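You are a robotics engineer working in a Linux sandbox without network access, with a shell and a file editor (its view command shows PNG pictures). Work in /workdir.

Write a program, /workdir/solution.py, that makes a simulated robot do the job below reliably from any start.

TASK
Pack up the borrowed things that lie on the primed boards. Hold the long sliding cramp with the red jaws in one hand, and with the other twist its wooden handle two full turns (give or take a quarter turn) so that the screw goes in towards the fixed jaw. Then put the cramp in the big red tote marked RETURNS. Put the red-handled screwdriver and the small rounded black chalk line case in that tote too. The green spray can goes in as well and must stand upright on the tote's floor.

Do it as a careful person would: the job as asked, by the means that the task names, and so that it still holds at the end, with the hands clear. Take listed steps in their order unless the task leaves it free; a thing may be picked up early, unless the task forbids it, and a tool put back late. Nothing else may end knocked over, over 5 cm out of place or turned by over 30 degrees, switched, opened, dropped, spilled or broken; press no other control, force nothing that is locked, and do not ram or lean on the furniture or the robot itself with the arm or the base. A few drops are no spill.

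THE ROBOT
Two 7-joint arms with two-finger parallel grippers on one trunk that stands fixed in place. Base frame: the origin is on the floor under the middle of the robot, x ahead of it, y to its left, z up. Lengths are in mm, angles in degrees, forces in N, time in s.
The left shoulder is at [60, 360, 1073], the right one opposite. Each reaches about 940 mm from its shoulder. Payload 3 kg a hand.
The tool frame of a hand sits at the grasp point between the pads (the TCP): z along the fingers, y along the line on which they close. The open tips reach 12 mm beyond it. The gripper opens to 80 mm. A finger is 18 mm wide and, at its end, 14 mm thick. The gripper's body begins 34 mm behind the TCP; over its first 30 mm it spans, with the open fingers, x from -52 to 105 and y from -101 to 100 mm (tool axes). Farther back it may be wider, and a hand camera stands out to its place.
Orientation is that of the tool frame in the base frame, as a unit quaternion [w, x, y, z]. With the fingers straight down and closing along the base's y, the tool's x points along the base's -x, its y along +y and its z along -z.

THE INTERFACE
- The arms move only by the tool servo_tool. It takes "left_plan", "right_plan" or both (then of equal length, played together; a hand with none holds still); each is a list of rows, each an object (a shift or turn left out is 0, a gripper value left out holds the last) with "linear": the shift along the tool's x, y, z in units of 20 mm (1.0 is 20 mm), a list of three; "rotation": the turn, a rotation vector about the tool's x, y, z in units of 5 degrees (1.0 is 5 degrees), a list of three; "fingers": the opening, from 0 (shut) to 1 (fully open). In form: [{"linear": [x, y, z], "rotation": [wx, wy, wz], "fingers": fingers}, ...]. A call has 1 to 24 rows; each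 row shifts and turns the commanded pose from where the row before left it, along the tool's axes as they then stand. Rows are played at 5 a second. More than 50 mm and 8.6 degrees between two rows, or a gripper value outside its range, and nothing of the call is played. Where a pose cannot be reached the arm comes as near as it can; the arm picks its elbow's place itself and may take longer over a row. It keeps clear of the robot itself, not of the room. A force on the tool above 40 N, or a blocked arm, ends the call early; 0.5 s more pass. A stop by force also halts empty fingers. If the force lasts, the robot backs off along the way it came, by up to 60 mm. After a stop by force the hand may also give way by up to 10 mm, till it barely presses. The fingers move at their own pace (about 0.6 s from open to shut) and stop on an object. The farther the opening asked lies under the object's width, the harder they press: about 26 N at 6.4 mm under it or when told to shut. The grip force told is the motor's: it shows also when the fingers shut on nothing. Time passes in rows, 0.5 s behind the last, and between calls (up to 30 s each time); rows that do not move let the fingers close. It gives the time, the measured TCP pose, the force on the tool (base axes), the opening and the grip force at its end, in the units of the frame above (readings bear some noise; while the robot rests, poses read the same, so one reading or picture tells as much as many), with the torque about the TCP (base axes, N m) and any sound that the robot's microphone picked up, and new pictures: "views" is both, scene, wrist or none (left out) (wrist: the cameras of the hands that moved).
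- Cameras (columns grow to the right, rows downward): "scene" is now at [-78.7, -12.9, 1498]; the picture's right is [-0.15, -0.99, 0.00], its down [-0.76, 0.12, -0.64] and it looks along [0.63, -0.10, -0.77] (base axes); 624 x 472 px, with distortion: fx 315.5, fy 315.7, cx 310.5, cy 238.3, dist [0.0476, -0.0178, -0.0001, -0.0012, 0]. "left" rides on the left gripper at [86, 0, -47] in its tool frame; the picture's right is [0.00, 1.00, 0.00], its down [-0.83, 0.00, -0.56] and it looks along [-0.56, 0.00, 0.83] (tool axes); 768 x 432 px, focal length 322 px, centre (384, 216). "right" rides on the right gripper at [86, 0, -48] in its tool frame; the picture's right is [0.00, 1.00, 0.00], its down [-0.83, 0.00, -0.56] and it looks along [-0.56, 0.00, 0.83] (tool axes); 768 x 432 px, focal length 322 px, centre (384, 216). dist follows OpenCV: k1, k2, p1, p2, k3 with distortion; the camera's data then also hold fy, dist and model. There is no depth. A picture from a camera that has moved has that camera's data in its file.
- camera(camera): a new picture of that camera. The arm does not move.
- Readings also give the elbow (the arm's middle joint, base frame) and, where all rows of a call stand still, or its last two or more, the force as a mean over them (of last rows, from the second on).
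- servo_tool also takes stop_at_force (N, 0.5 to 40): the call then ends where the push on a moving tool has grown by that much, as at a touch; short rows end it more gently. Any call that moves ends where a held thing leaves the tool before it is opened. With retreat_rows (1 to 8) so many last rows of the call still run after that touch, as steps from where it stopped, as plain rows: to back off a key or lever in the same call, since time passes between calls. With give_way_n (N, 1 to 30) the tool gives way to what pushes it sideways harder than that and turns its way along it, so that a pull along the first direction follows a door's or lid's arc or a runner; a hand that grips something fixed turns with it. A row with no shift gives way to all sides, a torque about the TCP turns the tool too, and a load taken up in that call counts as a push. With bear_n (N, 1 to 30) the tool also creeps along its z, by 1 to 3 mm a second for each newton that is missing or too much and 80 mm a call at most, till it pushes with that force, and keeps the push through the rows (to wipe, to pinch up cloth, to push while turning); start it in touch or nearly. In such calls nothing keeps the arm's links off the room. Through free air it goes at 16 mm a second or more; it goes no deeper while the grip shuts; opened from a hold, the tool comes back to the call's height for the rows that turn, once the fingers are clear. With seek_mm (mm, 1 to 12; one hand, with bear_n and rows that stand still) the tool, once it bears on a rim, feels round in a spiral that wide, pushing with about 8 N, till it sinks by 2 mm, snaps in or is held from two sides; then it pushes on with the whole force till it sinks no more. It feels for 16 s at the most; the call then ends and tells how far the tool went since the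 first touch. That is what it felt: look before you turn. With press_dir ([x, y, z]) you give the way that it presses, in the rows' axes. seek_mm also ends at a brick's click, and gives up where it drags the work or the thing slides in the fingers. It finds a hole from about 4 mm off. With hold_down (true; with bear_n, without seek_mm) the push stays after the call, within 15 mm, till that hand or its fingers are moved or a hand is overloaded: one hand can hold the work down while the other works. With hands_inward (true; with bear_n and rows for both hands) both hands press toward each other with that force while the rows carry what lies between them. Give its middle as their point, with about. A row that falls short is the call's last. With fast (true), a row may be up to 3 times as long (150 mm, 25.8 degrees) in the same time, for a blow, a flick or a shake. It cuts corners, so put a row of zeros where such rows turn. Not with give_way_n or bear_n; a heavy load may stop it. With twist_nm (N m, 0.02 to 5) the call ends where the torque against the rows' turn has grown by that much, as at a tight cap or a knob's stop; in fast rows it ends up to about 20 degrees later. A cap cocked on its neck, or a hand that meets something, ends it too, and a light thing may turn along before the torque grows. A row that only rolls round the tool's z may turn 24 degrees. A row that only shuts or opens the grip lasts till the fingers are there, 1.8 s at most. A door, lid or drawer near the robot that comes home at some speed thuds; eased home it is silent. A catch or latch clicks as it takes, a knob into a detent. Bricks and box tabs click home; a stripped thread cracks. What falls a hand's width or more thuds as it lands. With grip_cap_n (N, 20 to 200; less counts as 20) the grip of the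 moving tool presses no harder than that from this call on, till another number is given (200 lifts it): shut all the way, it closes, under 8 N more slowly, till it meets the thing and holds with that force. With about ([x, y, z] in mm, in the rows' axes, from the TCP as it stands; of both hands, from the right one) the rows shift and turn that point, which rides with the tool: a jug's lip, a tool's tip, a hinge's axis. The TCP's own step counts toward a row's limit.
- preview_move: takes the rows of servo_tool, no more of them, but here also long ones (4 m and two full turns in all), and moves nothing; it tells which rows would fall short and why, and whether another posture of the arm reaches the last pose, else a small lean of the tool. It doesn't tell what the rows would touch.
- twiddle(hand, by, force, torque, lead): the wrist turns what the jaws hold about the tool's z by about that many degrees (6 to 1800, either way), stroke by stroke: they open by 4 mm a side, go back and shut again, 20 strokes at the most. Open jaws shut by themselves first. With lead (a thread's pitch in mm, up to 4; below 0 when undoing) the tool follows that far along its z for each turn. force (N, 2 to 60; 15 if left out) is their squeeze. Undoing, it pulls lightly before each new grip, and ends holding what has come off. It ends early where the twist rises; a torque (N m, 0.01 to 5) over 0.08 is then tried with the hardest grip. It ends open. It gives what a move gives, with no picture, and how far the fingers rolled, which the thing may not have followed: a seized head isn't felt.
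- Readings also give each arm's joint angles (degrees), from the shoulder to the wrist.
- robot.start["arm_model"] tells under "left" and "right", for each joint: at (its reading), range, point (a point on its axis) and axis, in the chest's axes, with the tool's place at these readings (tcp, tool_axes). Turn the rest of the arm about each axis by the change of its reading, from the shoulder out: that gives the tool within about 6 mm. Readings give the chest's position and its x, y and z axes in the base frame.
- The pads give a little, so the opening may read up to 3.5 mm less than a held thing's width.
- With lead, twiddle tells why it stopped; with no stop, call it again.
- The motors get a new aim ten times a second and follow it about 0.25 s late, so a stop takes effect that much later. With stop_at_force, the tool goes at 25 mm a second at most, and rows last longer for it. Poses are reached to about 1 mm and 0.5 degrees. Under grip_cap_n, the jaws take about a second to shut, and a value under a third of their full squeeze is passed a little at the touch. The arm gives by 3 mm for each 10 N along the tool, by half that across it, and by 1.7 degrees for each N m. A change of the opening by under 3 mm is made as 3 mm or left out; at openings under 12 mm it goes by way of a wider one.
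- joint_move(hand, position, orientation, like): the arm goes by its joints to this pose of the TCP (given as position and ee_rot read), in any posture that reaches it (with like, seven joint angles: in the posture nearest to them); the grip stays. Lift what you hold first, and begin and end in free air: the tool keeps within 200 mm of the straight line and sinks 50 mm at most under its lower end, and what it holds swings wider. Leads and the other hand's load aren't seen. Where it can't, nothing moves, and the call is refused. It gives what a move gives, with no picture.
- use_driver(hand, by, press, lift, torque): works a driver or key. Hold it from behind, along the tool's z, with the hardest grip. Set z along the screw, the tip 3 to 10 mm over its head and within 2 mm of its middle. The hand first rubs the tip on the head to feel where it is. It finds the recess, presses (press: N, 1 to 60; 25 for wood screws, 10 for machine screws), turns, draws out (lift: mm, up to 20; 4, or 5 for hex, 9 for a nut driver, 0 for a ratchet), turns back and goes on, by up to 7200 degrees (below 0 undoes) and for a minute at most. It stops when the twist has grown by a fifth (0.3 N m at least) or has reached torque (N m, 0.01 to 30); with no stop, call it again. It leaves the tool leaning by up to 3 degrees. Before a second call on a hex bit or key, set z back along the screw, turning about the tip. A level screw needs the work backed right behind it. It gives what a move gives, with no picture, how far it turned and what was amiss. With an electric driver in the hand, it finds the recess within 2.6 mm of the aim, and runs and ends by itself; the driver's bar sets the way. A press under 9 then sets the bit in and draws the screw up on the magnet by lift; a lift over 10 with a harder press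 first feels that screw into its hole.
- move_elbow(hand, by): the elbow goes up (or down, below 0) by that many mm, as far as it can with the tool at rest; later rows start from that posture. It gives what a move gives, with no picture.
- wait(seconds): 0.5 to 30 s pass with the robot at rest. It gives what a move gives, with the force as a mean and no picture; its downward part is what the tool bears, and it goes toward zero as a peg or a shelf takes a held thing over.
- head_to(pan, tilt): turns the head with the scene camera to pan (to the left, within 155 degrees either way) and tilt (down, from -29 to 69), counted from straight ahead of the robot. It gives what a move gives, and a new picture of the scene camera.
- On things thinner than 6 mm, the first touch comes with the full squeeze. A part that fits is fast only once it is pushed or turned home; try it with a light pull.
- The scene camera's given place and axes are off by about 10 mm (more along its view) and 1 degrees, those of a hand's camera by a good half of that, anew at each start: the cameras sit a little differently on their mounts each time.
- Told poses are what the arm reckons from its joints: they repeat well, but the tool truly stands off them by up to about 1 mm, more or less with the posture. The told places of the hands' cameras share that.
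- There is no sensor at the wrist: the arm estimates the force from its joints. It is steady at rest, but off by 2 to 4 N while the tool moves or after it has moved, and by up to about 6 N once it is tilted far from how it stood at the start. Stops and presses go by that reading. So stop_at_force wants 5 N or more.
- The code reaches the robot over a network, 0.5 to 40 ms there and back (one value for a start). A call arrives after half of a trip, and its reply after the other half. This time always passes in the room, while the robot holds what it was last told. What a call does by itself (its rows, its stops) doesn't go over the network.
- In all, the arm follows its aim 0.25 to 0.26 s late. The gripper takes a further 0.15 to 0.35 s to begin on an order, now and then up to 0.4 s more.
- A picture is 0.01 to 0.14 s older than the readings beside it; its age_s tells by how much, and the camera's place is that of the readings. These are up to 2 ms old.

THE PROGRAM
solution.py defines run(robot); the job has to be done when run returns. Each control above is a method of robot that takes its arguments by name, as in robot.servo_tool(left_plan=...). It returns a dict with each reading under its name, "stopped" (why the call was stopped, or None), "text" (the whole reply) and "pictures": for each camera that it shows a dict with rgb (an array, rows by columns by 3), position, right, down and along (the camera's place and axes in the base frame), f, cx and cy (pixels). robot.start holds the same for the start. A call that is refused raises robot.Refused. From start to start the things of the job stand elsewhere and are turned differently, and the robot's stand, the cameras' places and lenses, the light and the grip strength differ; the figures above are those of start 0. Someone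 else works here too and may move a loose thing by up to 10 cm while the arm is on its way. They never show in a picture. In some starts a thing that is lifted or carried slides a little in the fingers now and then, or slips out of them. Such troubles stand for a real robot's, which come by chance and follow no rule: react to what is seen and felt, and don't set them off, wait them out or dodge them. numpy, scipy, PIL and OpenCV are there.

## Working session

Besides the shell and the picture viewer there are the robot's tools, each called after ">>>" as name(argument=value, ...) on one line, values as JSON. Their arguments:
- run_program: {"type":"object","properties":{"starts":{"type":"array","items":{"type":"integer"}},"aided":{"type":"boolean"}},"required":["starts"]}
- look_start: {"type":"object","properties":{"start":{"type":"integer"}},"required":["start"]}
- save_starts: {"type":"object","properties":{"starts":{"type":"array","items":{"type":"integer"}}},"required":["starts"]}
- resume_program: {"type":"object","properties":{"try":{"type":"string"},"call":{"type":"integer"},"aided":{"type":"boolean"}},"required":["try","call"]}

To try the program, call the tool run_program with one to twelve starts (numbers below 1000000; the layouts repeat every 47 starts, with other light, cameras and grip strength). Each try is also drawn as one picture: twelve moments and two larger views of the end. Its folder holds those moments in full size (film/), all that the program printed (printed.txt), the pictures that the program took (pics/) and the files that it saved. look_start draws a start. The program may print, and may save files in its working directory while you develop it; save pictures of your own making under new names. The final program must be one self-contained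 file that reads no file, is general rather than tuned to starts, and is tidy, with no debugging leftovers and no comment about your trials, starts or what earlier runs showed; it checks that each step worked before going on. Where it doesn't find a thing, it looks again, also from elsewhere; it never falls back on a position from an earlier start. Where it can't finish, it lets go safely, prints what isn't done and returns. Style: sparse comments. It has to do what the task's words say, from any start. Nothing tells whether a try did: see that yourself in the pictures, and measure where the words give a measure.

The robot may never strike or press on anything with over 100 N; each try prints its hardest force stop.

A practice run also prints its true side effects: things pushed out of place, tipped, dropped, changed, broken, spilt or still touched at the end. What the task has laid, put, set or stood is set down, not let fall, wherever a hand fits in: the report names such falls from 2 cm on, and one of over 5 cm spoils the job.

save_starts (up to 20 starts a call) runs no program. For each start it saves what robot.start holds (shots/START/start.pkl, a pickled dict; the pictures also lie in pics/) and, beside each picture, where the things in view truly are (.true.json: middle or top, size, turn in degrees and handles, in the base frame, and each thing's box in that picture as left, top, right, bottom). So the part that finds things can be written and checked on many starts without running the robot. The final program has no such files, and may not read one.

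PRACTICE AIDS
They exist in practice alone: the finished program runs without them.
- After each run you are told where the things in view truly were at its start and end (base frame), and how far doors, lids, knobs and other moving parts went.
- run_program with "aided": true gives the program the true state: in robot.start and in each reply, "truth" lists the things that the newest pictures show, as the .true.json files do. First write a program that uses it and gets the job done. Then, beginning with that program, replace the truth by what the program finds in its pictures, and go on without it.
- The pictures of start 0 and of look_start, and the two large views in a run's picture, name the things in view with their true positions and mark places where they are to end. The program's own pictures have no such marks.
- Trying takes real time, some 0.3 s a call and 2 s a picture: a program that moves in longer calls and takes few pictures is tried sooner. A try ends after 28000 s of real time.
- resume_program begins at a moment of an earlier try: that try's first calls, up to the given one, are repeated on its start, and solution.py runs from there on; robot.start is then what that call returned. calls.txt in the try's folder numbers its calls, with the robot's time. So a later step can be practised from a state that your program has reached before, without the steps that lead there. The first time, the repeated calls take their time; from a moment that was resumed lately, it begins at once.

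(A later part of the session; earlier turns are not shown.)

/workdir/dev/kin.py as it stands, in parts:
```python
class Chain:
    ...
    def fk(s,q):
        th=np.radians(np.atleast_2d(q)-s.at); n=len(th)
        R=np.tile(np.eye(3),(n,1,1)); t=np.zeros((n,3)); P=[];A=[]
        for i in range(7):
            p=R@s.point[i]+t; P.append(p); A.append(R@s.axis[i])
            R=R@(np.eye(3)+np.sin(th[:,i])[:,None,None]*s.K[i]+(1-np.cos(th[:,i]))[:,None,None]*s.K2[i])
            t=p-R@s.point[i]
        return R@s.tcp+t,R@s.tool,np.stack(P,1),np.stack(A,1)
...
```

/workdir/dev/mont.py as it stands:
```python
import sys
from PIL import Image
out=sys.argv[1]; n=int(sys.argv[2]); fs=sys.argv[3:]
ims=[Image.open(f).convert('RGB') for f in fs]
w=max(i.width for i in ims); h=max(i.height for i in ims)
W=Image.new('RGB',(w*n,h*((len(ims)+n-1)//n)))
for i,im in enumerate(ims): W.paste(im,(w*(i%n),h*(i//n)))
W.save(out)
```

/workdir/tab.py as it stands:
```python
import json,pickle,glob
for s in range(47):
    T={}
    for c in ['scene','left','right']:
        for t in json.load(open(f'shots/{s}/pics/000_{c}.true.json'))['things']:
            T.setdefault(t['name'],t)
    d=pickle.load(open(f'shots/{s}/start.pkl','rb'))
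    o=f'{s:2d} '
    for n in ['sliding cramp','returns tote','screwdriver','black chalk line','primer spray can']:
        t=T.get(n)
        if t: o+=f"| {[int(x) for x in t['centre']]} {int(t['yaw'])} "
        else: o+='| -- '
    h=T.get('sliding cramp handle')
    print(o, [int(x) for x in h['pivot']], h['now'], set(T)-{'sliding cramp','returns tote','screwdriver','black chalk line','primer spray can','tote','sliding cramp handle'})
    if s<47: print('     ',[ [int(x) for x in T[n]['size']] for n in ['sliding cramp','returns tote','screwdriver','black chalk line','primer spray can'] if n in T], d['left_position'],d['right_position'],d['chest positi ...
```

```bash
cd /workdir; cat dev/e2.py; cat dev/e5.py; cat dev/t3.py; cat dev/t2.py; python3 tab.py
```

```text
def state(b,tag):
    b.shot('scene'); c=b.truth('sliding cramp'); h=b.truth('sliding cramp handle'); j=b.truth('sliding cramp jaw')
    p,R=b.pose('right')
    if h: print(tag,b.o['t'],'turn',h['now'],'handle in holder',R.T@(np.array(h['centre'])-p),np.round(R.T@h['axis'],2)*100,j and j['now'],'FL',b.o['left_contact_force'],'FR',b.o['right_contact_force'],b.o['left_width'],b.o['stopped'])
    else: print(tag,'no handle')
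def run(robot):
    b=B(robot); b.verbose=False
    c=b.truth('sliding cramp'); P=np.array(c['centre']); Rc=rot(Z,c['yaw']+0.4)
    Th=np.array([-X,Y,-Z]).T; ug=-36
    b.go('left',[450,480,1250],down())
    g=P+Rc@[ug,30,2.5]
    b.jm('right',g+[0,0,250],Rc@Th,[20,0,30,110,0,80,-140])
    for k in range(3):
        b.go('right',g+[0,0,40],fingers=0.55)
        b.go('right',g,step=10)
        b.grip('right',0)
        b.grip('right',0,2)
        b.go('right',g+[0,0,30],step=10); print(b.o['stopped']); state(b,'lift')
        if b.o['right_width']>10: break
    b.go('right',g+[0,0,240]); state(b,'high')
    Rc=rot(Z,105)@rot(X,-45); P=np.array([400,90,1060.])
    b.go('right',P+Rc@[ug,30,2.5],Rc@Th); state(b,'posed')
    p,R=b.pose('right'); Rc=R@Th.T; P=p-Rc@[ug,30,2.5]
    def tw(a):
        a=np.radians(a); z=np.array([0,np.sin(a),-np.cos(a)]); return Rc@np.array([X,np.cross(z,X),z]).T
    pt=P+Rc@[148,-28,0]
    def inspect():
        R=Rc@rot(Y,-34)@np.array([X,-Y,-Z]).T
        R=Rc@rot(X,30)@rot(Y,-20)@np.array([X,-Y,-Z]).T
        b.go('left',pt-tw(30)@[0,0,90],tw(30)); b.shot('left','insp')
    b.jm('left',pt-tw(45)@[0,0,80],tw(45),[10,10,0,120,20,100,-70])
    inspect()
    b.go('left',pt-tw(110)@[0,0,40],tw(110),fingers=0.45)
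    b.go('left',pt,tw(110),step=10); b.shot('left','at'); state(b,'at')
    for k in range(8):
        b.grip('left',0); state(b,'shut') if k<2 else 0
        b.go('left',pt,tw(20)); state(b,'turned'); b.say('left')
        b.grip('left',0.45); state(b,'open') if k%2 else 0
        if k<7: b.go('left',pt,tw(110)); 
    b.go('left',pt-tw(20)@[0,0,40]); inspect(); state(b,'end')
    b.save()
def state(b,tag):
    b.shot('scene'); c=b.truth('sliding cramp'); h=b.truth('sliding cramp handle'); t=b.truth('returns tote')
    p,R=b.pose('right')
    if not h:
        b.shot('left'); c=b.truth('sliding cramp'); h=b.truth('sliding cramp handle')
    print(tag,b.o['t'],p,c and (c['centre'],c['yaw'],c['tilt'],c['foot_top_z']),h and (h['now'],R.T@(np.array(h['centre'])-p)),t and (t['centre'],t['yaw']),'FR',b.o['right_contact_force'],b.o['right_width'],b.o['stopped'])
def run(robot):
    b=B(robot); b.verbose=False
    c=b.truth('sliding cramp'); P=np.array(c['centre']); Rc=rot(Z,c['yaw']); T=np.array(b.truth('returns tote')['centre'])*[1,1,0]+[0,0,816]
    Th=np.array([-X,Y,-Z]).T; G=np.array([-36,30,2.5])
    b.go('left',[450,480,1250],down())
    g=P+Rc@G
    b.jm('right',g+[0,0,250],Rc@Th,[20,0,30,110,0,80,-140])
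    for k in range(3):
        b.go('right',g+[0,0,40],fingers=0.55)
        b.go('right',g,step=10)
        b.grip('right',0)
        b.go('right',g+[0,0,30],step=10); state(b,'lift')
        if b.o['right_width']>10: break
    b.go('right',g+[0,0,330])
    b.go('right',[500,-50,1160],rot(Z,110)@Th)
    pts=np.array([[u,v,w] for u,vs,ws in [(-210.5,(-42.5,39.5),11),(210.5,(18,42),9)] for v in vs for w in (-ws,ws)])
    def pose(pitch,gap,h):
        R=rot(Z,35.8)@rot(Y,-pitch); q=pts@R.T
        if gap is None: o=np.r_[-(q.min(0)+q.max(0))[:2]/2,h-q[:,2].min()]
        else: o=np.array([-176+gap,-156+gap,h])-q.min(0)
        return T+o+R@G,R@Th
    p,R=pose(26,None,230); b.go('right',p,R); state(b,'over'); b.shot('right')
    b.jm('left',[720,150,1250],down(-90,30),[20,20,20,90,0,100,-70]); b.shot('left')
    for k,a in enumerate([(26,None,15),(26,1,4),(26,1,0),(20,1,0),(15,1,0),(12,1,0),(10,1,0),(8,1,0),(6,1,0),(4,1,0)]):
        p,R=pose(*a); b.go('right',p,R,step=20 if k==0 else 4,ang=1.5,**({'stop_at_force':12} if k else {})); state(b,a)
        if b.o['stopped']: break
    b.shot('left')
    b.grip('right',0.45,2); state(b,'open')
    p,R=b.pose('right'); b.go('right',p-R[:,2]*30); b.go('right',[600,-210,1200],down()); b.shot('right'); state(b,'end')
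exec(open('base0.py').read()); exec(open('kin.py').read())
from rect import proj
d=pickle.load(open('../shots/0/start.pkl','rb'))
C={h:Chain(d['arm_model'][h],np.array(d['chest position'])) for h in ['left','right']}
FORE=np.array([[0,0,52],[0,40,52],[0,82,50],[45,95,36],[80,90,32],[115,82,33],[150,68,38],[185,45,48],[225,5,58],[290,0,60]],float)
HAND=np.array([[0,0,z,46] for z in (-135,-165,-195,-225,-255)]+[[0,y,z,26] for y in (-78,-40,0,40,78) for z in (-58,-85)]+[[92,0,-62,22],[60,0,-78,10],[-36,0,-60,22],[0,-65,-130,25]],float)
def spheres(c,q):
    p,R,P,A=c.fk(q); p,R,P,A=p[0],R[0],P[0],A[0]
    back=A[4]*np.sign(A[4]@(P[3]-P[4]))
    S=[np.c_[p+HAND[:,:3]@R.T,HAND[:,3]],np.c_[P[4]+FORE[:,:1]*back+FORE[:,1:2]*A[5],FORE[:,2]]]
    S.append([[*((P[4]+p-207*R[:,2])/2),50],[*(P[3]+45*A[3]),60],[*(P[3]-45*A[3]),60]])
    return np.vstack(S)
L=pickle.load(open('../runs/005_start0/log.pkl','rb'))
out=[]
for tag,c,o in L:
    if tag in('hand1','hand2') or (c=='scene' and len(out)<4):
        pic=o['pictures'][c]; k=2
        im=cv2.resize(np.clip(pic['rgb']*1.2,0,255).astype(np.uint8),None,fx=k,fy=k,interpolation=cv2.INTER_CUBIC)
        for s in np.vstack([spheres(C['right'],o['right_joint angles'])]+([spheres(C['left'],o['left_joint angles'])] if c=='scene' else [])):
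            v=s[:3]-pic['position']; n=v/np.linalg.norm(v); a=np.cross(n,Z); a/=np.linalg.norm(a); b=np.cross(n,a); t=np.linspace(0,6.28,30)[:,None]
            if v@pic['along']<100: continue
            cv2.polylines(im,[(proj(pic,s[:3]+s[3]*(np.cos(t)*a+np.sin(t)*b))*k+.5).astype(np.int32)],True,(0,255,0),1)
        out.append(im[100:860,200:1100] if c=='left' else im[0:760,200:1100])
cv2.imwrite('../pics/a.png',np.vstack([np.hstack(out[:2]),np.hstack(out[2:4])])[...,::-1])
exec(open('base0.py').read()); exec(open('kin.py').read())
import itertools
d=pickle.load(open('../shots/0/start.pkl','rb'))
C={h:Chain(d['arm_model'][h],np.array(d['chest position'])) for h in ['left','right']}
HAND=np.array([[0,y,z,30] for y in (-78,-40,0,40,78) for z in (-58,-85)]+[[92,0,-62,24],[60,0,-78,12],[-38,0,-60,24],[0,-65,-130,28]]+[[0,0,z,48] for z in (-130,-170,-210,-250)],float)
def spheres(c,q):
    p,R,P,A=c.fk(q)
    S=[p[:,None]+HAND[:,:3]@R.transpose(0,2,1)]; r=list(HAND[:,3])
    def seg(a,b,n,rad):
        S.append(a[:,None]+np.linspace(0,1,n)[None,:,None]*(b-a)[:,None]); r.extend([rad]*n)
    seg(P[:,0],P[:,2],5,70); seg(P[:,3]-45*A[:,3],P[:,3]+45*A[:,3],2,65)
    f=P[:,4]-P[:,3]; ax=A[:,4]*np.sign((A[:,4]*f).sum(1))[:,None]
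    seg(P[:,4]-300*ax,P[:,4]-200*ax,2,65); seg(P[:,4]-150*ax+50*A[:,5],P[:,4]+75*A[:,5],4,55); seg(P[:,4],P[:,4],1,58)
    return np.concatenate(S,1),np.array(r)
rest={'left':np.array([5,-10,0,120,0,80,5.]),'right':np.array([5,-10,0,120,0,80,5.])}
def solve(h,p,R):
    best=None
    for q7 in (-140,-45,50):
      for q3 in (-40,0,40):
        s=rest[h].copy(); s[6]=q7; s[2]=q3
        q,e=C[h].ik(p,R,s,40,rest[h],0.02)
        m=np.minimum(q-C[h].lo,C[h].hi-q).min(1)-e*10-0.1*np.abs(q-rest[h])[:,[0,2,4]].sum(1)
        if best is None: best=[q,m]
        else: k=m>best[1]; best[0][k]=q[k]; best[1][k]=m[k]
    return best[0]
for flip in (1,-1):
    cand=[(x,y,z,yaw,roll,mid) for x in (380,430) for y in (0,100) for z in (980,) for yaw in range(0,360,20) for roll in (30,50,70,90) for mid in (90,105)]
    Rc=np.array([rot(Z,c[3])@rot(X,-flip*c[4])@(np.eye(3) if flip>0 else rot(X,180)) for c in cand]); P=np.array([c[:3] for c in cand],float)
    Th=np.array([-X,flip*Y,-flip*Z]).T
    ph=P+Rc@[0,27.5,0]; Rh=Rc@Th
    qh=solve('right',ph,Rh); _,eh=C['right'].ik(ph,Rh,qh,1)
    mh=np.minimum(qh-C['right'].lo,C['right'].hi-qh).min(1)-10*eh
    Sh,r=spheres(C['right'],qh)
    pt=P+Rc@[148,-28,0]
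    def tw(a):
        a=np.radians(a); z=np.stack([0*a,np.sin(a),-flip*np.cos(a)],1); x=np.tile(X,(len(a),1))
        return Rc@np.stack([x,np.cross(z,x),z],2)
    mid=np.array([c[5] for c in cand],float)
    q0=solve('left',pt,tw(mid)); mt=np.full(len(cand),99.); gap=mt*9; low=mt*99; far=mt*0
    for sg in (-1,1):
        q=q0
        for a in range(0,61,10):
            q,e=C['left'].ik(pt,tw(mid+sg*a),q,4)
            mt=np.minimum(mt,np.minimum(q-C['left'].lo,C['left'].hi-q).min(1)-10*e)
            S,_=spheres(C['left'],q)
            gap=np.minimum(gap,(np.linalg.norm(S[:,:,None]-Sh[:,None],axis=3)-r[:,None]-r).min((1,2)))
            low=np.minimum(low,(S[...,2]-r).min(1)); far=np.maximum(far,np.where(S[...,2]-r<1020,S[...,0]+r,0).max(1))
    low=np.minimum(low,(Sh[...,2]-r).min(1)); farh=np.where(Sh[...,2]-r<1020,Sh[...,0]+r,0).max(1)
    sc=np.minimum(np.minimum(mh,mt),gap/2)
    print('flip',flip)
    for i in np.argsort(-sc)[:25]: print(cand[i],'mh %.0f mt %.0f gap %.0f low %.0f far %.0f %.0f'%(mh[i],mt[i],gap[i],low[i],far[i],farh[i]),qh[i].round(),q0[i].round())
 0 | [400, 233, 823] 172 | [680, -210, 912] -90 | [665, 155, 825] 102 | [839, 47, 834] 171 | [786, 210, 902] -129  [315, 273, 823] 0.0 set()
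      [[421, 85, 22], [320, 360, 200], [234, 26, 26], [70, 40, 45], [56, 56, 180]] [576.0, 306.3, 1282.5] [451.5, -176.4, 1327.1] [0.1, -0.3, 1073.0] [-8.6, 50.4]
 1 | [400, 121, 821] -90 | [680, -260, 912] -90 | [645, 48, 824] -175 | [806, 158, 834] 17 | [886, 6, 902] -161  [372, 30, 825] 0.0 set()
      [[421, 85, 22], [320, 360, 200], [234, 26, 26], [70, 40, 45], [56, 56, 180]] [515.5, 192.6, 1302.1] [479.1, -239.2, 1270.3] [-0.2, 0.1, 1073.0] [-1.7, 41.2]
 2 | [417, 103, 823] -175 | [680, -210, 912] -90 | [649, 271, 825] -168 | [814, 83, 834] 33 | [814, 298, 902] -175  [324, 123, 823] 0.0 set()
      [[421, 85, 22], [320, 360, 200], [234, 26, 26], [70, 40, 45], [56, 56, 180]] [585.6, 328.7, 1241.6] [587.3, -190.5, 1283.4] [-0.0, 0.1, 1072.9] [-8.6, 49.9]
 3 | [390, 73, 823] -172 | [680, -210, 912] -90 | [755, 202, 825] 5 | [559, 216, 834] -172 | [714, 293, 902] -90  [297, 88, 823] 0.0 set()
      [[421, 85, 22], [320, 360, 200], [234, 26, 26], [70, 40, 45], [56, 56, 180]] [468.1, 243.9, 1323.3] [469.5, -123.9, 1310.8] [0.2, 0.2, 1073.0] [0.7, 46.2]
 4 | [400, 121, 821] -90 | [680, -260, 912] -90 | [551, 190, 824] -45 | [780, 172, 834] 118 | [936, 106, 902] 178  [372, 30, 825] 0.0 set()
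      [[421, 85, 22], [320, 360, 200], [234, 26, 26], [70, 40, 45], [56, 56, 180]] [521.2, 266.6, 1270.6] [483.5, -222.8, 1323.8] [0.1, 0.1, 1072.9] [-1.6, 45.4]
 5 | [400, 171, 821] -90 | [680, -210, 912] -90 | [539, 225, 824] 108 | [902, 113, 834] 3 | [925, 187, 902] -170  [372, 81, 825] 0.0 set()
      [[421, 85, 22], [320, 360, 200], [234, 26, 26], [70, 40, 45], [56, 56, 180]] [487.3, 308.3, 1296.4] [468.4, -125.8, 1226.0] [-0.1, -0.2, 1073.0] [3.6, 45.3]
 6 | [353, 174, 823] 56 | [680, -210, 912] -90 | [561, 166, 825] -95 | [840, 136, 834] 164 | [702, 199, 902] 50  [426, 233, 823] 0.0 set()
      [[421, 85, 22], [320, 360, 200], [234, 26, 26], [70, 40, 45], [56, 56, 180]] [571.2, 278.1, 1290.0] [466.4, -132.6, 1300.0] [0.0, -0.1, 1073.0] [6.0, 50.3]
 7 | [400, 171, 821] -90 | [680, -210, 912] -90 | [539, 147, 824] 78 | [814, 251, 834] 98 | [925, 89, 902] -67  [372, 80, 825] 0.0 {'sliding cramp pad', 'sliding cramp jaw'}
      [[421, 85, 22], [320, 360, 200], [234, 26, 26], [70, 40, 45], [56, 56, 180]] [493.8, 216.1, 1236.4] [627.3, -225.7, 1272.2] [-0.0, 0.0, 1073.0] [5.2, 42.1]
 8 | [400, 171, 821] -90 | [680, -210, 912] -90 | [721, 221, 824] -96 | [640, 244, 834] 52 | [752, 42, 902] 155  [372, 81, 825] 0.0 set()
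      [[421, 85, 22], [320, 360, 200], [234, 26, 26], [70, 40, 45], [56, 56, 180]] [501.5, 220.5, 1326.4] [451.2, -179.0, 1323.0] [-0.1, 0.0, 1073.0] [-4.5, 42.6]
 9 | [400, 171, 821] -90 | [680, -210, 912] -90 | [659, 239, 824] 67 | [833, 66, 834] -154 | [758, 207, 902] 79  [372, 81, 825] 0.0 set()
      [[421, 85, 22], [320, 360, 200], [234, 26, 26], [70, 40, 45], [56, 56, 180]] [509.8, 289.8, 1313.7] [468.5, -126.3, 1227.0] [0.1, -0.0, 1072.9] [-0.1, 46.1]
10 | [400, 71, 821] -90 | [680, -310, 912] -90 | [760, 120, 824] -84 | [493, 8, 834] 77 | [670, 141, 902] -158  [372, -19, 825] 0.0 set()
      [[421, 85, 22], [320, 360, 200], [234, 26, 26], [70, 40, 45], [56, 56, 180]] [438.6, 206.6, 1307.7] [634.6, -256.6, 1265.7] [0.3, -0.1, 1073.1] [-9.9, 49.9]
11 | [365, 67, 823] 120 | [680, -310, 912] -90 | [690, 100, 825] 90 | [874, 12, 834] 69 | [759, 149, 902] 101  [344, 160, 823] 0.0 set()
      [[421, 85, 22], [320, 360, 200], [234, 26, 26], [70, 40, 45], [56, 56, 180]] [487.4, 223.7, 1289.9] [481.1, -246.4, 1293.2] [-0.0, 0.1, 1073.0] [-11.4, 46.8]
12 | [400, 121, 821] -90 | [680, -260, 912] -90 | [581, 74, 824] -51 | [736, 221, 834] 139 | [990, 180, 902] 60  [372, 30, 825] 0.0 set()
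      [[421, 85, 22], [320, 360, 200], [234, 26, 26], [70, 40, 45], [56, 56, 180]] [559.8, 141.6, 1311.6] [587.3, -312.0, 1270.2] [0.1, -0.0, 1073.0] [-9.9, 45.4]
13 | [400, 271, 821] -90 | [680, -110, 912] -90 | [561, 229, 824] -142 | [818, 252, 834] -115 | [950, 201, 902] -42  [372, 180, 825] 0.0 set()
      [[421, 85, 22], [320, 360, 200], [234, 26, 26], [70, 40, 45], [56, 56, 180]] [411.2, 349.5, 1285.5] [508.5, -135.6, 1259.0] [-0.1, -0.1, 1073.0] [14.2, 48.9]
14 | [400, 121, 821] -90 | [680, -260, 912] -90 | [612, 201, 824] -43 | [546, 49, 834] 82 | [849, 109, 902] 46  [372, 30, 825] 0.0 set()
      [[421, 85, 22], [320, 360, 200], [234, 26, 26], [70, 40, 45], [56, 56, 180]] [445.3, 193.7, 1312.3] [605.1, -279.6, 1281.1] [0.1, 0.0, 1073.0] [2.1, 37.5]
15 | [400, 221, 821] -90 | [680, -160, 912] -90 | [504, 284, 824] -75 | [628, 115, 834] -118 | [760, 101, 902] 86  [372, 130, 825] 0.0 set()
      [[421, 85, 22], [320, 360, 200], [234, 26, 26], [70, 40, 45], [56, 56, 180]] [570.9, 352.3, 1250.2] [500.4, -175.1, 1298.0] [-0.2, 0.1, 1073.2] [0.3, 47.6]
16 | [379, 196, 823] 40 | [680, -210, 912] -90 | [717, 285, 825] 161 | [712, 163, 834] -119 | [847, 154, 902] 156  [466, 233, 823] 0.0 set()
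      [[421, 85, 22], [320, 360, 200], [234, 26, 26], [70, 40, 45], [56, 56, 180]] [599.8, 285.4, 1310.5] [473.4, -102.5, 1328.1] [-0.0, 0.1, 1072.9] [0.7, 47.3]
17 | [418, 211, 823] -54 | [730, -160, 912] -90 | [642, 261, 825] -81 | [836, 97, 834] 150 | [785, 237, 902] -34  [448, 122, 823] 0.0 set()
      [[421, 85, 22], [320, 360, 200], [234, 26, 26], [70, 40, 45], [56, 56, 180]] [543.3, 329.9, 1233.2] [472.2, -109.4, 1259.0] [0.0, 0.1, 1073.2] [10.4, 42.3]
18 | [400, 121, 821] -90 | [680, -260, 912] -90 | [619, 179, 824] -86 | [677, -2, 834] 63 | [823, 141, 902] -89  [372, 30, 825] 0.0 set()
      [[421, 85, 22], [320, 360, 200], [234, 26, 26], [70, 40, 45], [56, 56, 180]] [497.6, 250.3, 1301.1] [610.9, -252.4, 1238.5] [-0.1, 0.1, 1072.9] [-2.2, 46.6]
19 | [379, 118, 821] -102 | [680, -260, 912] -90 | [555, 83, 824] -90 | [826, 145, 834] -155 | [611, 120, 902] -81  [333, 35, 824] 0.0 set()
      [[421, 85, 22], [320, 360, 200], [234, 26, 26], [70, 40, 45], [56, 56, 180]] [628.4, 228.2, 1233.0] [477.7, -247.4, 1228.3] [-0.2, -0.0, 1072.8] [-4.2, 43.6]
20 | [400, 121, 821] -90 | [680, -260, 912] -90 | [647, 153, 824] 152 | [904, 63, 834] 84 | [990, 30, 902] -141  [372, 30, 825] 0.0 set()
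      [[421, 85, 22], [320, 360, 200], [234, 26, 26], [70, 40, 45], [56, 56, 180]] [555.5, 137.2, 1283.3] [494.0, -246.4, 1327.2] [0.1, -0.0, 1072.9] [2.7, 44.4]
21 | [400, 221, 821] -90 | [680, -160, 912] -90 | [550, 284, 824] 130 | [717, 225, 834] -107 | [843, 166, 902] -110  [372, 131, 825] 0.0 set()
      [[421, 85, 22], [320, 360, 200], [234, 26, 26], [70, 40, 45], [56, 56, 180]] [525.4, 275.2, 1301.6] [582.0, -124.3, 1288.1] [0.2, -0.1, 1072.9] [0.5, 49.9]
22 | [400, 171, 821] -90 | [680, -210, 912] -90 | [619, 274, 824] -31 | [629, 83, 834] 162 | [896, 164, 902] -106  [372, 80, 825] 0.0 set()
      [[421, 85, 22], [320, 360, 200], [234, 26, 26], [70, 40, 45], [56, 56, 180]] [546.8, 303.6, 1303.9] [510.7, -197.2, 1328.9] [0.0, 0.1, 1073.0] [1.6, 38.5]
23 | [571, 135, 823] -19 | [680, -210, 912] -90 | [607, 299, 825] -5 | [875, 127, 834] -124 | [839, 231, 902] -38  [647, 79, 823] 0.0 {'sliding cramp pad', 'sliding cramp jaw'}
      [[421, 85, 22], [320, 360, 200], [234, 26, 26], [70, 40, 45], [56, 56, 180]] [612.5, 284.3, 1225.4] [639.7, -269.4, 1243.9] [-0.1, -0.1, 1073.1] [-1.4, 39.8]
24 | [400, 171, 821] -90 | [680, -210, 912] -90 | [582, 55, 825] -163 | [872, 108, 834] -17 | [771, 160, 902] -143  [372, 81, 825] 0.0 set()
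      [[421, 85, 22], [320, 360, 200], [234, 26, 26], [70, 40, 45], [56, 56, 180]] [498.0, 295.5, 1307.7] [468.0, -127.5, 1272.1] [-0.2, -0.0, 1072.9] [4.2, 50.0]
25 | [450, 121, 821] -90 | [730, -260, 912] -90 | [582, 192, 824] -74 | [819, 142, 834] 157 | [680, 23, 902] 119  [422, 30, 825] 0.0 set()
      [[421, 85, 22], [320, 360, 200], [234, 26, 26], [70, 40, 45], [56, 56, 180]] [568.3, 211.1, 1272.2] [642.8, -201.9, 1238.2] [0.1, 0.0, 1072.9] [5.0, 35.6]
26 | [361, 166, 821] -90 | [680, -210, 912] -90 | [576, 79, 825] -177 | [819, 84, 834] 10 | [805, 282, 902] 143  [332, 76, 825] 0.0 set()
      [[421, 85, 22], [320, 360, 200], [234, 26, 26], [70, 40, 45], [56, 56, 180]] [473.5, 250.4, 1298.9] [551.7, -139.9, 1254.7] [-0.0, -0.1, 1073.1] [2.8, 46.3]
27 | [366, -124, 823] -56 | [680, -510, 912] -90 | [561, -123, 825] -88 | [637, -120, 834] 135 | [966, -222, 902] -150  [392, -215, 823] 0.0 set()
      [[421, 85, 22], [320, 360, 200], [234, 26, 26], [70, 40, 45], [56, 56, 180]] [410.5, -11.6, 1332.8] [484.3, -400.1, 1317.2] [0.1, 0.2, 1073.0] [-22.8, 45.3]
28 | [400, 371, 821] -90 | [680, -10, 912] -90 | [607, 420, 825] 14 | [627, 336, 834] -11 | [950, 270, 902] 31  [372, 280, 825] 0.0 {'sliding cramp pad', 'sliding cramp jaw'}
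      [[421, 85, 22], [320, 360, 200], [234, 26, 26], [70, 40, 45], [56, 56, 180]] [366.7, 375.3, 1253.2] [528.8, 32.0, 1247.3] [-0.1, 0.0, 1073.2] [17.6, 46.0]
29 | [450, 171, 821] -90 | [730, -210, 912] -90 | [599, 160, 824] -60 | [941, 196, 834] -102 | [725, 154, 902] 53  [422, 80, 825] 0.0 {'sliding cramp pad', 'sliding cramp jaw'}
      [[421, 85, 22], [320, 360, 200], [234, 26, 26], [70, 40, 45], [56, 56, 180]] [519.0, 222.7, 1236.4] [518.6, -213.4, 1241.7] [0.1, -0.2, 1073.0] [5.3, 36.6]
30 | [406, 123, 823] 52 | [730, -260, 912] -90 | [722, 139, 825] 177 | [816, 23, 834] -128 | [803, 219, 902] -72  [483, 177, 823] 0.0 set()
      [[421, 85, 22], [320, 360, 200], [234, 26, 26], [70, 40, 45], [56, 56, 180]] [515.4, 254.9, 1275.4] [615.5, -223.1, 1289.7] [0.2, 0.2, 1073.1] [-0.5, 44.4]
31 | [400, 271, 821] -90 | [680, -110, 912] -90 | [632, 353, 824] -29 | [824, 162, 834] -106 | [945, 270, 902] -53  [372, 180, 825] 0.0 set()
      [[421, 85, 22], [320, 360, 200], [234, 26, 26], [70, 40, 45], [56, 56, 180]] [518.6, 434.3, 1300.9] [477.8, -84.7, 1323.3] [-0.2, 0.2, 1073.0] [3.7, 44.7]
32 | [400, 171, 821] -90 | [680, -210, 912] -90 | [576, 176, 824] 90 | [625, 164, 834] 103 | [798, 206, 902] -167  [372, 80, 825] 0.0 set()
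      [[421, 85, 22], [320, 360, 200], [234, 26, 26], [70, 40, 45], [56, 56, 180]] [571.0, 288.6, 1319.8] [557.3, -209.5, 1324.6] [-0.0, 0.1, 1072.9] [1.3, 48.9]
33 | [438, 44, 823] 8 | [680, -260, 912] -90 | [622, 198, 825] 177 | [826, 134, 834] -6 | [719, 27, 902] 150  [531, 29, 823] 0.0 set()
      [[421, 85, 22], [320, 360, 200], [234, 26, 26], [70, 40, 45], [56, 56, 180]] [501.9, 241.6, 1313.5] [473.6, -252.0, 1313.3] [0.1, 0.0, 1073.1] [-0.6, 43.4]
34 | [371, 271, 821] -93 | [680, -110, 912] -90 | [593, 180, 824] 32 | [797, 272, 834] 17 | [978, 284, 902] 27  [339, 182, 825] 0.0 set()
      [[421, 85, 22], [320, 360, 200], [234, 26, 26], [70, 40, 45], [56, 56, 180]] [502.8, 308.9, 1294.4] [595.2, -126.2, 1271.6] [0.0, 0.0, 1073.0] [11.8, 48.3]
35 | [449, 164, 823] -58 | [680, -210, 912] -90 | [770, 217, 825] 7 | [645, 99, 834] -110 | [786, 59, 902] -84  [473, 73, 823] 0.0 set()
      [[421, 85, 22], [320, 360, 200], [234, 26, 26], [70, 40, 45], [56, 56, 180]] [522.5, 261.1, 1291.0] [618.0, -256.4, 1233.8] [-0.0, 0.1, 1073.1] [-2.8, 42.1]
36 | [353, 271, 821] 103 | [680, -110, 912] -90 | [522, 302, 824] 102 | [642, 260, 834] -150 | [969, 297, 902] -93  [360, 365, 825] 0.0 set()
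      [[421, 85, 22], [320, 360, 200], [234, 26, 26], [70, 40, 45], [56, 56, 180]] [477.7, 344.2, 1260.5] [578.8, -104.5, 1254.7] [-0.0, -0.2, 1073.0] [6.5, 51.6]
37 | [400, 221, 821] -90 | [680, -160, 912] -90 | [615, 161, 824] -95 | [886, 204, 834] 78 | [731, 291, 902] -174  [372, 130, 825] 0.0 {'sliding cramp jaw'}
      [[421, 85, 22], [320, 360, 200], [234, 26, 26], [70, 40, 45], [56, 56, 180]] [533.8, 297.0, 1224.7] [476.5, -93.8, 1321.7] [-0.1, -0.0, 1073.1] [2.5, 48.8]
38 | [400, 171, 821] -90 | [680, -210, 912] -90 | [634, 214, 825] 8 | [523, 109, 834] -83 | [969, 245, 902] -15  [372, 80, 825] 0.0 set()
      [[421, 85, 22], [320, 360, 200], [234, 26, 26], [70, 40, 45], [56, 56, 180]] [475.3, 324.0, 1309.6] [456.6, -163.8, 1329.6] [0.0, -0.2, 1072.9] [9.9, 46.3]
39 | [400, 171, 821] -90 | [680, -210, 912] -90 | [548, 90, 824] -53 | [718, 246, 834] -50 | [856, 172, 902] -113  [372, 81, 825] 0.0 set()
      [[421, 85, 22], [320, 360, 200], [234, 26, 26], [70, 40, 45], [56, 56, 180]] [553.6, 340.2, 1292.9] [572.3, -215.7, 1263.8] [-0.1, 0.0, 1073.1] [2.0, 51.6]
40 | [450, 171, 821] -90 | [730, -210, 912] -90 | [590, 203, 824] -109 | [739, 128, 834] -4 | [900, 167, 902] 112  [422, 81, 825] 0.0 set()
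      [[421, 85, 22], [320, 360, 200], [234, 26, 26], [70, 40, 45], [56, 56, 180]] [543.2, 269.3, 1235.8] [463.4, -144.2, 1305.9] [0.1, -0.0, 1073.0] [4.6, 38.7]
41 | [400, 221, 821] -90 | [680, -160, 912] -90 | [737, 264, 825] 24 | [701, 143, 834] 90 | [938, 106, 902] -90  [372, 130, 825] 0.0 set()
      [[421, 85, 22], [320, 360, 200], [234, 26, 26], [70, 40, 45], [56, 56, 180]] [548.6, 303.8, 1224.6] [475.1, -98.8, 1250.3] [-0.1, 0.0, 1073.0] [1.8, 46.1]
42 | [400, 171, 821] -90 | [680, -210, 912] -90 | [533, 201, 824] 87 | [695, 191, 834] 9 | [961, 227, 902] -115  [372, 80, 825] 0.0 set()
      [[421, 85, 22], [320, 360, 200], [234, 26, 26], [70, 40, 45], [56, 56, 180]] [586.8, 303.8, 1283.1] [525.3, -139.1, 1321.0] [-0.0, -0.2, 1073.0] [2.8, 38.0]
43 | [400, 171, 821] -90 | [680, -210, 912] -90 | [580, 153, 824] -82 | [644, 114, 834] 92 | [880, 53, 902] 17  [372, 81, 825] 0.0 set()
      [[421, 85, 22], [320, 360, 200], [234, 26, 26], [70, 40, 45], [56, 56, 180]] [585.8, 354.8, 1315.4] [455.2, -167.6, 1304.9] [-0.2, 0.1, 1072.9] [0.0, 36.8]
44 | [377, 129, 821] -64 | [730, -260, 912] -90 | [587, 157, 824] -71 | [756, 81, 834] 139 | [910, 225, 902] -80  [391, 35, 825] 0.0 set()
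      [[421, 85, 22], [320, 360, 200], [234, 26, 26], [70, 40, 45], [56, 56, 180]] [496.8, 300.8, 1317.2] [562.4, -193.1, 1240.1] [0.0, 0.0, 1073.2] [-2.2, 42.3]
45 | [400, 171, 821] -90 | [680, -210, 912] -90 | [598, 233, 824] 143 | [645, 95, 834] 166 | [806, 238, 902] -10  [372, 80, 825] 0.0 set()
      [[421, 85, 22], [320, 360, 200], [234, 26, 26], [70, 40, 45], [56, 56, 180]] [506.5, 277.7, 1315.7] [640.1, -198.3, 1225.0] [-0.1, 0.1, 1073.1] [0.3, 42.6]
46 | [400, 171, 821] -90 | [680, -210, 912] -90 | [608, 147, 824] -14 | [483, 47, 834] 90 | [859, 130, 902] 148  [372, 81, 825] 0.0 set()
      [[421, 85, 22], [320, 360, 200], [234, 26, 26], [70, 40, 45], [56, 56, 180]] [474.2, 253.9, 1330.1] [570.3, -241.0, 1263.8] [-0.1, 0.0, 1073.0] [-3.1, 39.6]
```

```bash
cd /workdir; python3 dev/mont.py pics/a.png 3 shots/{0,1,12,20,23,28}/pics/000_scene.png; python3 dev/mont.py pics/b.png 2 shots/{0,12,23}/pics/000_{left,right}.png; cat shots/0/pics/000_scene.true.json | head -c 3000
```

```text
{"time_s": 0.0, "things": [{"name": "sliding cramp", "centre": [400.0, 233.0, 823.0], "size": [421.0, 85.0, 22.0], "yaw": 172.0, "tilt": 0, "foot_top_z": [812.0, 834.0], "box": [163, 211, 214, 362]}, {"name": "sliding cramp handle", "centre": [275.0, 278.0, 823.0], "moves": "turns", "axis": [0.99, -0.13, 0.0], "pivot": [315.0, 273.0, 823.0], "now": 0.0, "shut_open": [0.0, 2880.0], "box": [143, 306, 163, 343]}, {"name": "returns tote", "centre": [680.0, -210.0, 912.0], "size": [320.0, 360.0, 200.0], "yaw": -90.0, "tilt": 0, "foot_top_z": [812.0, 1012.0], "box": [274, 96, 417, 234]}, {"name": "screwdriver", "centre": [665.0, 155.0, 825.0], "size": [234.0, 26.0, 26.0], "yaw": 102.0, "tilt": 0, "foot_top_z": [812.0, 838.0], "box": [177, 186, 255, 209]}, {"name": "black chalk line", "centre":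 [839.0, 47.0, 834.0], "size": [70.0, 40.0, 45.0], "yaw": 171.0, "tilt": 0, "foot_top_z": [812.0, 857.0], "box": [244, 149, 257, 169]}, {"name": "primer spray can", "centre": [786.0, 210.0, 902.0], "size": [56.0, 56.0, 180.0], "yaw": -129.0, "tilt": 0, "foot_top_z": [812.0, 992.0], "box": [176, 123, 211, 183]}, {"name": "tote", "top": [680.0, -210.0, 816.0], "size": [312.0, 352.0], "yaw": -90.0}]}
```

View /workdir/pics/a.png

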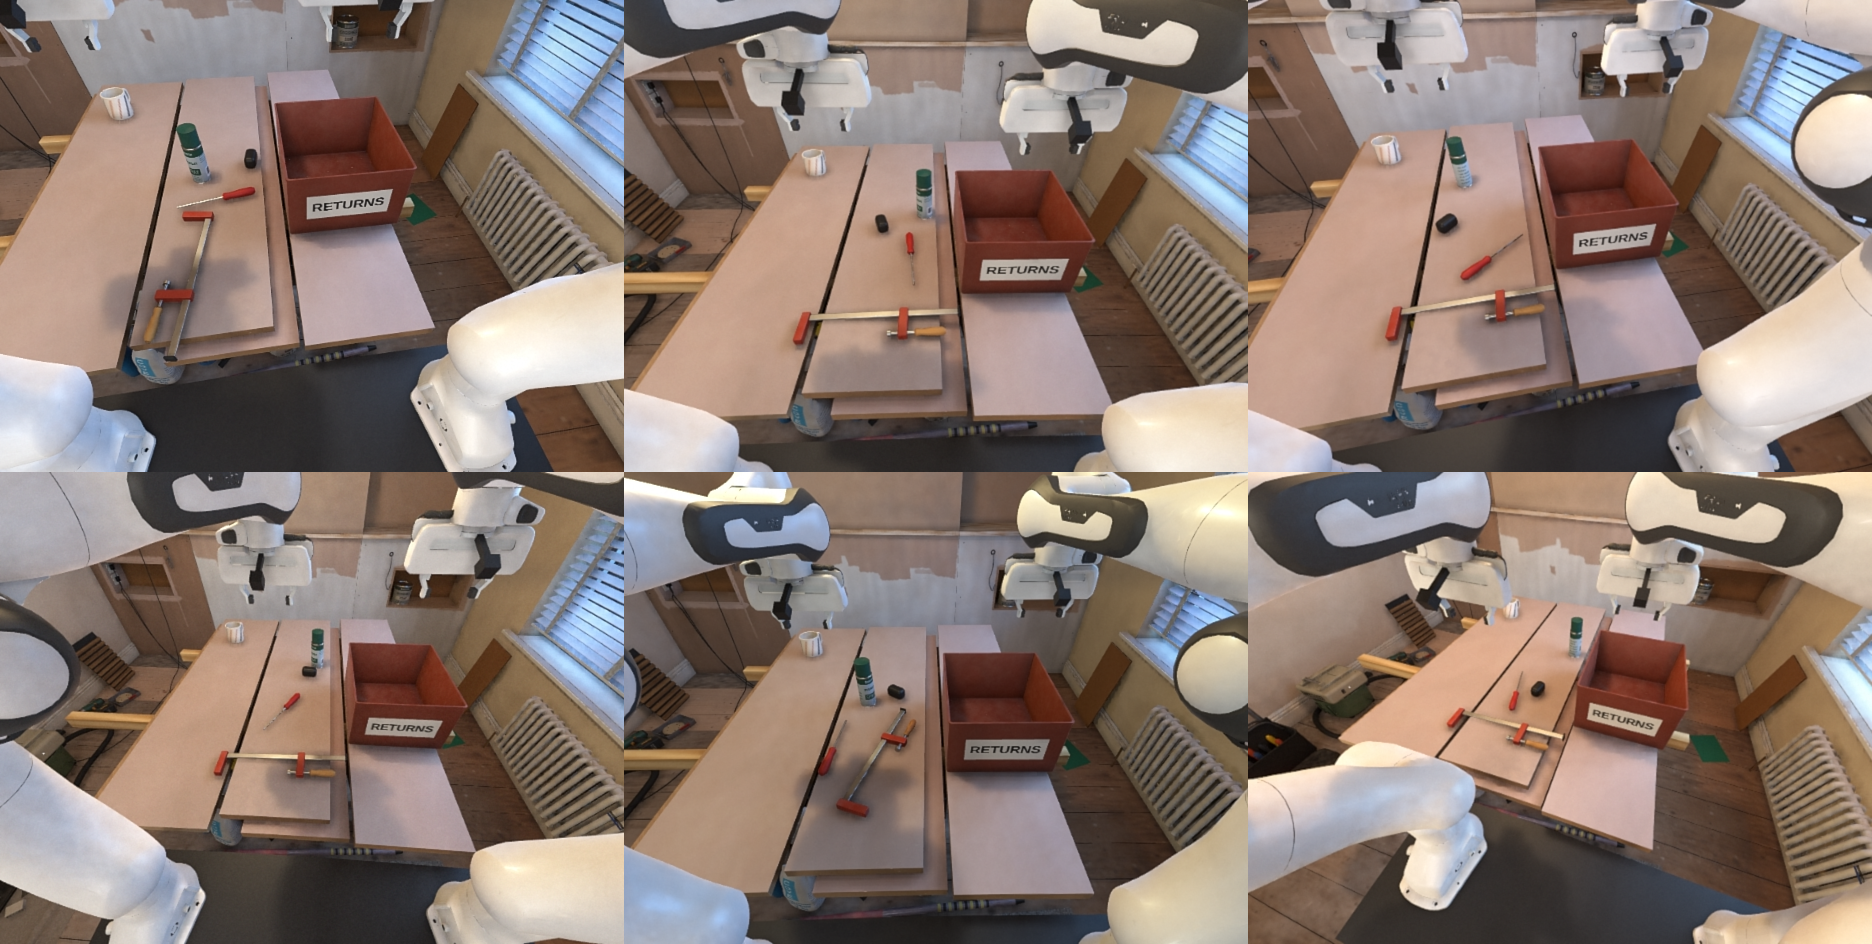

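View /workdir/pics/b.png

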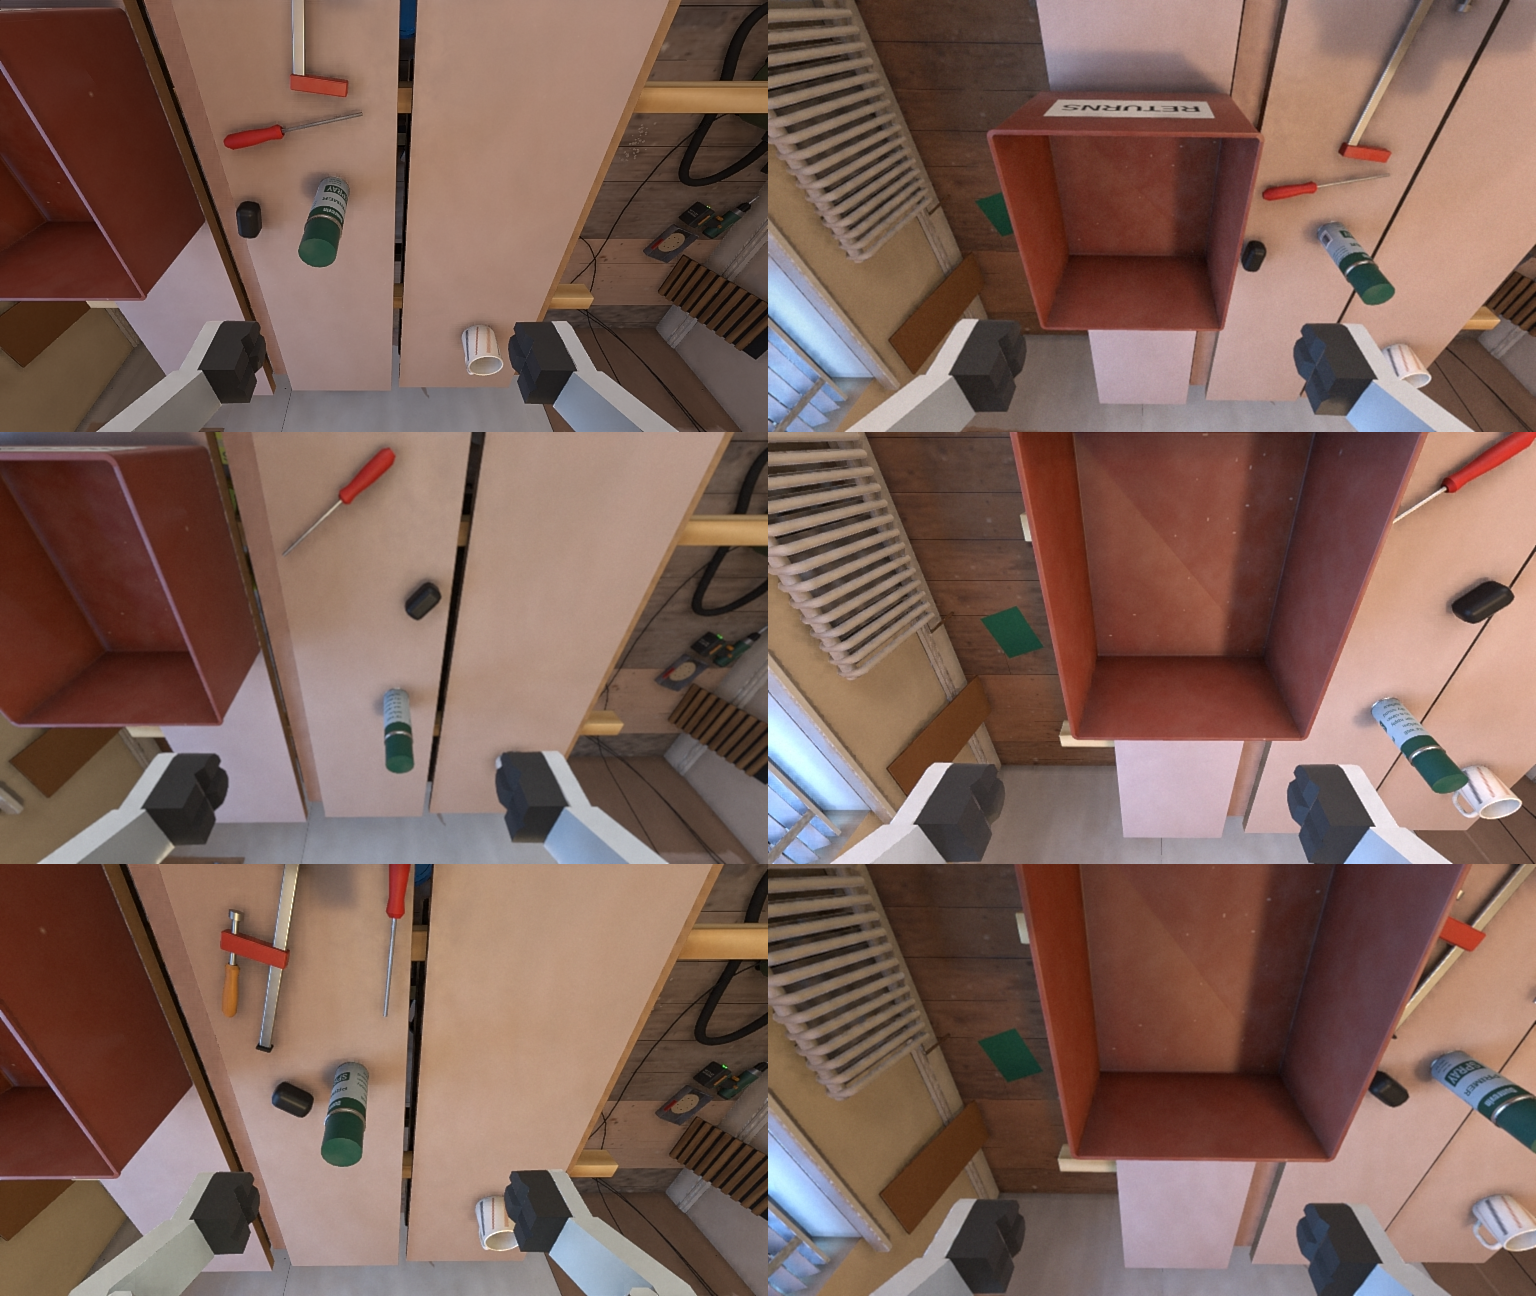

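```bash
cd /workdir/dev; cat > t4.py <<'EOF'
exec(open('base0.py').read()); exec(open('kin.py').read())
np.set_printoptions(precision=4)
d=pickle.load(open('../shots/0/start.pkl','rb'))
print(d['arm_model']['right'])
print({k:v for k,v in d['pictures']['left'].items() if k!='rgb'})
print({k:v for k,v in d['pictures']['scene'].items() if k!='rgb'})
C={h:Chain(d['arm_model'][h],np.array(d['chest position'])) for h in ['left','right']}
for f in ('005','008'):
  try: L=pickle.load(open(f'../runs/{f}_start0/log.pkl','rb'))
  except Exception as e: print(e); continue
  for tag,c,o in L[::2]:
    print(tag,[ (C[h].fk(o[h+'_joint angles'])[0][0]-o[h+'_position']).round(1).tolist() for h in C])
for s in range(0,47,6):
    d=pickle.load(open(f'../shots/{s}/start.pkl','rb'))
    c=Chain(d['arm_model']['left'],np.array(d['chest position'])); P=c.point
    print(s,P[0].round(1),P[1].round(1),[round(np.linalg.norm(P[i+1]-P[i]),1) for i in range(6)],round(np.linalg.norm(c.tcp-P[6]),1))
EOF
python3 t4.py; cat ../runs/011_start0/calls.txt | head -30 | cut -c1-200; ls ../runs/011_start0/film
```

```text
{'at': [13.88, -19.15, 8.6, 100.83, 2.87, 98.13, 22.33], 'range': [[-164.0, 164.0], [-99.0, 99.0], [-164.0, 164.0], [6.0, 174.0], [-164.0, 164.0], [-33.0, 179.0], [-209.0, 119.0]], 'point': [[60.0, -360.0, 0.0], [60.0, -360.0, 0.0], [-40.6, -384.9, 298.5], [31.2, -354.4, 325.3], [370.4, -210.1, 461.0], [370.4, -210.1, 461.0], [451.7, -176.5, 353.9]], 'axis': [[0.0, 0.0, 1.0], [-0.2399, 0.9708, 0.0], [-0.3184, -0.0787, 0.9447], [-0.3743, 0.926, -0.049], [0.9152, 0.3775, 0.141], [-0.3813, 0.9244, 0.0006], [-0.0007, 0.0004, -1.0]], 'slides': [False, False, False, False, False, False, False], 'tcp': [451.6, -176.5, 253.9], 'tool_axes': [[-1.0, -0.0014, 0.0007], [-0.0015, 1.0, 0.0004], [-0.0007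, 0.0004, -1.0]]}
{'position': array([ 490.5,  306.8, 1329.6]), 'right': array([-0.0023,  1.    , -0.0017]), 'down': array([0.8289, 0.0029, 0.5595]), 'along': array([ 0.5595, -0.0001, -0.8289]), 'f': 321.8, 'cx': 384.0, 'cy': 216.0, 'age_s': 0.031}
{'position': array([ -78.7,  -12.9, 1498. ]), 'right': array([-0.1498, -0.9887,  0.    ]), 'down': array([-0.7616,  0.1154, -0.6377]), 'along': array([ 0.6305, -0.0955, -0.7703]), 'f': 315.5, 'cx': 310.5, 'cy': 238.3, 'fy': 315.7, 'dist': array([ 0.0476, -0.0178, -0.0001, -0.0012,  0.    ]), 'model': 'radial', 'age_s': 0.028}
top0 [[0.4, 0.3, -0.3], [0.4, -0.3, 0.3]]
top2 [[-0.2, -0.4, -0.3], [0.4, -0.2, 0.3]]
tote [[0.1, -0.1, -0.2], [0.0, -0.4, -0.1]]
 [[0.6, -0.3, 0.1], [0.3, -0.3, -0.1]]
 [[-0.2, -0.6, -0.3], [-0.0, -0.3, -0.5]]
 [[-0.2, -0.6, -0.3], [-0.4, -0.7, -0.1]]
 [[0.1, -0.5, 0.1], [0.6, -0.4, 0.7]]
 [[0.2, -0.3, -0.0], [-0.2, -0.0, -0.1]]
at [[-0.0, -0.6, 0.3], [0.1, -0.7, -0.7]]
 [[0.2, -0.9, 1.0], [0.2, -0.3, 0.6]]
 [[-0.2, -0.5, -0.0], [0.3, -1.0, -0.7]]
 [[0.5, 0.1, 0.3], [0.2, -0.6, -0.3]]
 [[-0.1, -0.3, -0.3], [-0.5, -0.1, -0.1]]
 [[-0.3, -0.5, -0.1], [-0.5, -0.1, -0.1]]
 [[-0.2, -0.3, -0.1], [0.2, -0.6, -0.1]]
insp [[0.0, -0.8, -0.3], [0.1, -0.8, -0.1]]
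0 [  60.1  359.7 1073. ] [  60.1  359.7 1073. ] [np.float64(0.0), np.float64(316.0), np.float64(82.5), np.float64(392.8), np.float64(0.0), np.float64(138.6)] 100.0
6 [  60.   359.9 1073. ] [  60.   359.9 1073. ] [np.float64(0.0), np.float64(316.0), np.float64(82.6), np.float64(392.8), np.float64(0.0), np.float64(138.5)] 100.0
12 [  60.1  360.  1073. ] [  60.1  360.  1073. ] [np.float64(0.0), np.float64(316.0), np.float64(82.4), np.float64(392.8), np.float64(0.0), np.float64(138.6)] 100.0
18 [  59.9  360.1 1072.9] [  59.9  360.1 1072.9] [np.float64(0.0), np.float64(316.0), np.float64(82.5), np.float64(392.7), np.float64(0.0), np.float64(138.6)] 100.0
24 [  59.8  360.  1072.9] [  59.8  360.  1072.9] [np.float64(0.0), np.float64(316.0), np.float64(82.5), np.float64(392.8), np.float64(0.0), np.float64(138.5)] 100.0
30 [  60.2  360.2 1073.1] [  60.2  360.2 1073.1] [np.float64(0.0), np.float64(316.0), np.float64(82.5), np.float64(392.7), np.float64(0.0), np.float64(138.5)] 100.0
36 [  60.   359.8 1073. ] [  60.   359.8 1073. ] [np.float64(0.0), np.float64(315.9), np.float64(82.4), np.float64(392.8), np.float64(0.0), np.float64(138.5)] 100.0
42 [  60.   359.8 1073. ] [  60.   359.8 1073. ] [np.float64(0.0), np.float64(316.0), np.float64(82.5), np.float64(392.8), np.float64(0.0), np.float64(138.5)] 100.0
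1 1.8 s servo_tool
2 5.7 s joint_move
3 7.3 s servo_tool
4 8.8 s servo_tool
5 10.5 s servo_tool
6 11.4 s servo_tool
7 12.6 s servo_tool
8 12.6 s camera
9 14.3 s servo_tool
10 14.3 s camera
11 16.9 s servo_tool
12 16.9 s camera
13 18.6 s joint_move
14 19.5 s servo_tool
15 19.5 s camera
16 22.2 s servo_tool
17 23.8 s servo_tool
18 23.8 s camera
19 23.8 s camera
20 25.3 s servo_tool
21 25.3 s camera
22 28.2 s servo_tool
23 28.2 s camera
24 29.3 s servo_tool
25 32.2 s servo_tool
26 33.5 s servo_tool
27 33.5 s camera
28 36.5 s servo_tool
29 36.5 s camera
30 37.8 s servo_tool
00_0s.png
01_13s.png
02_17s.png
03_25s.png
04_34s.png
05_45s.png
06_51s.png
07_62s.png
08_70s.png
09_79s.png
10_87s.png
11_89s.png
```

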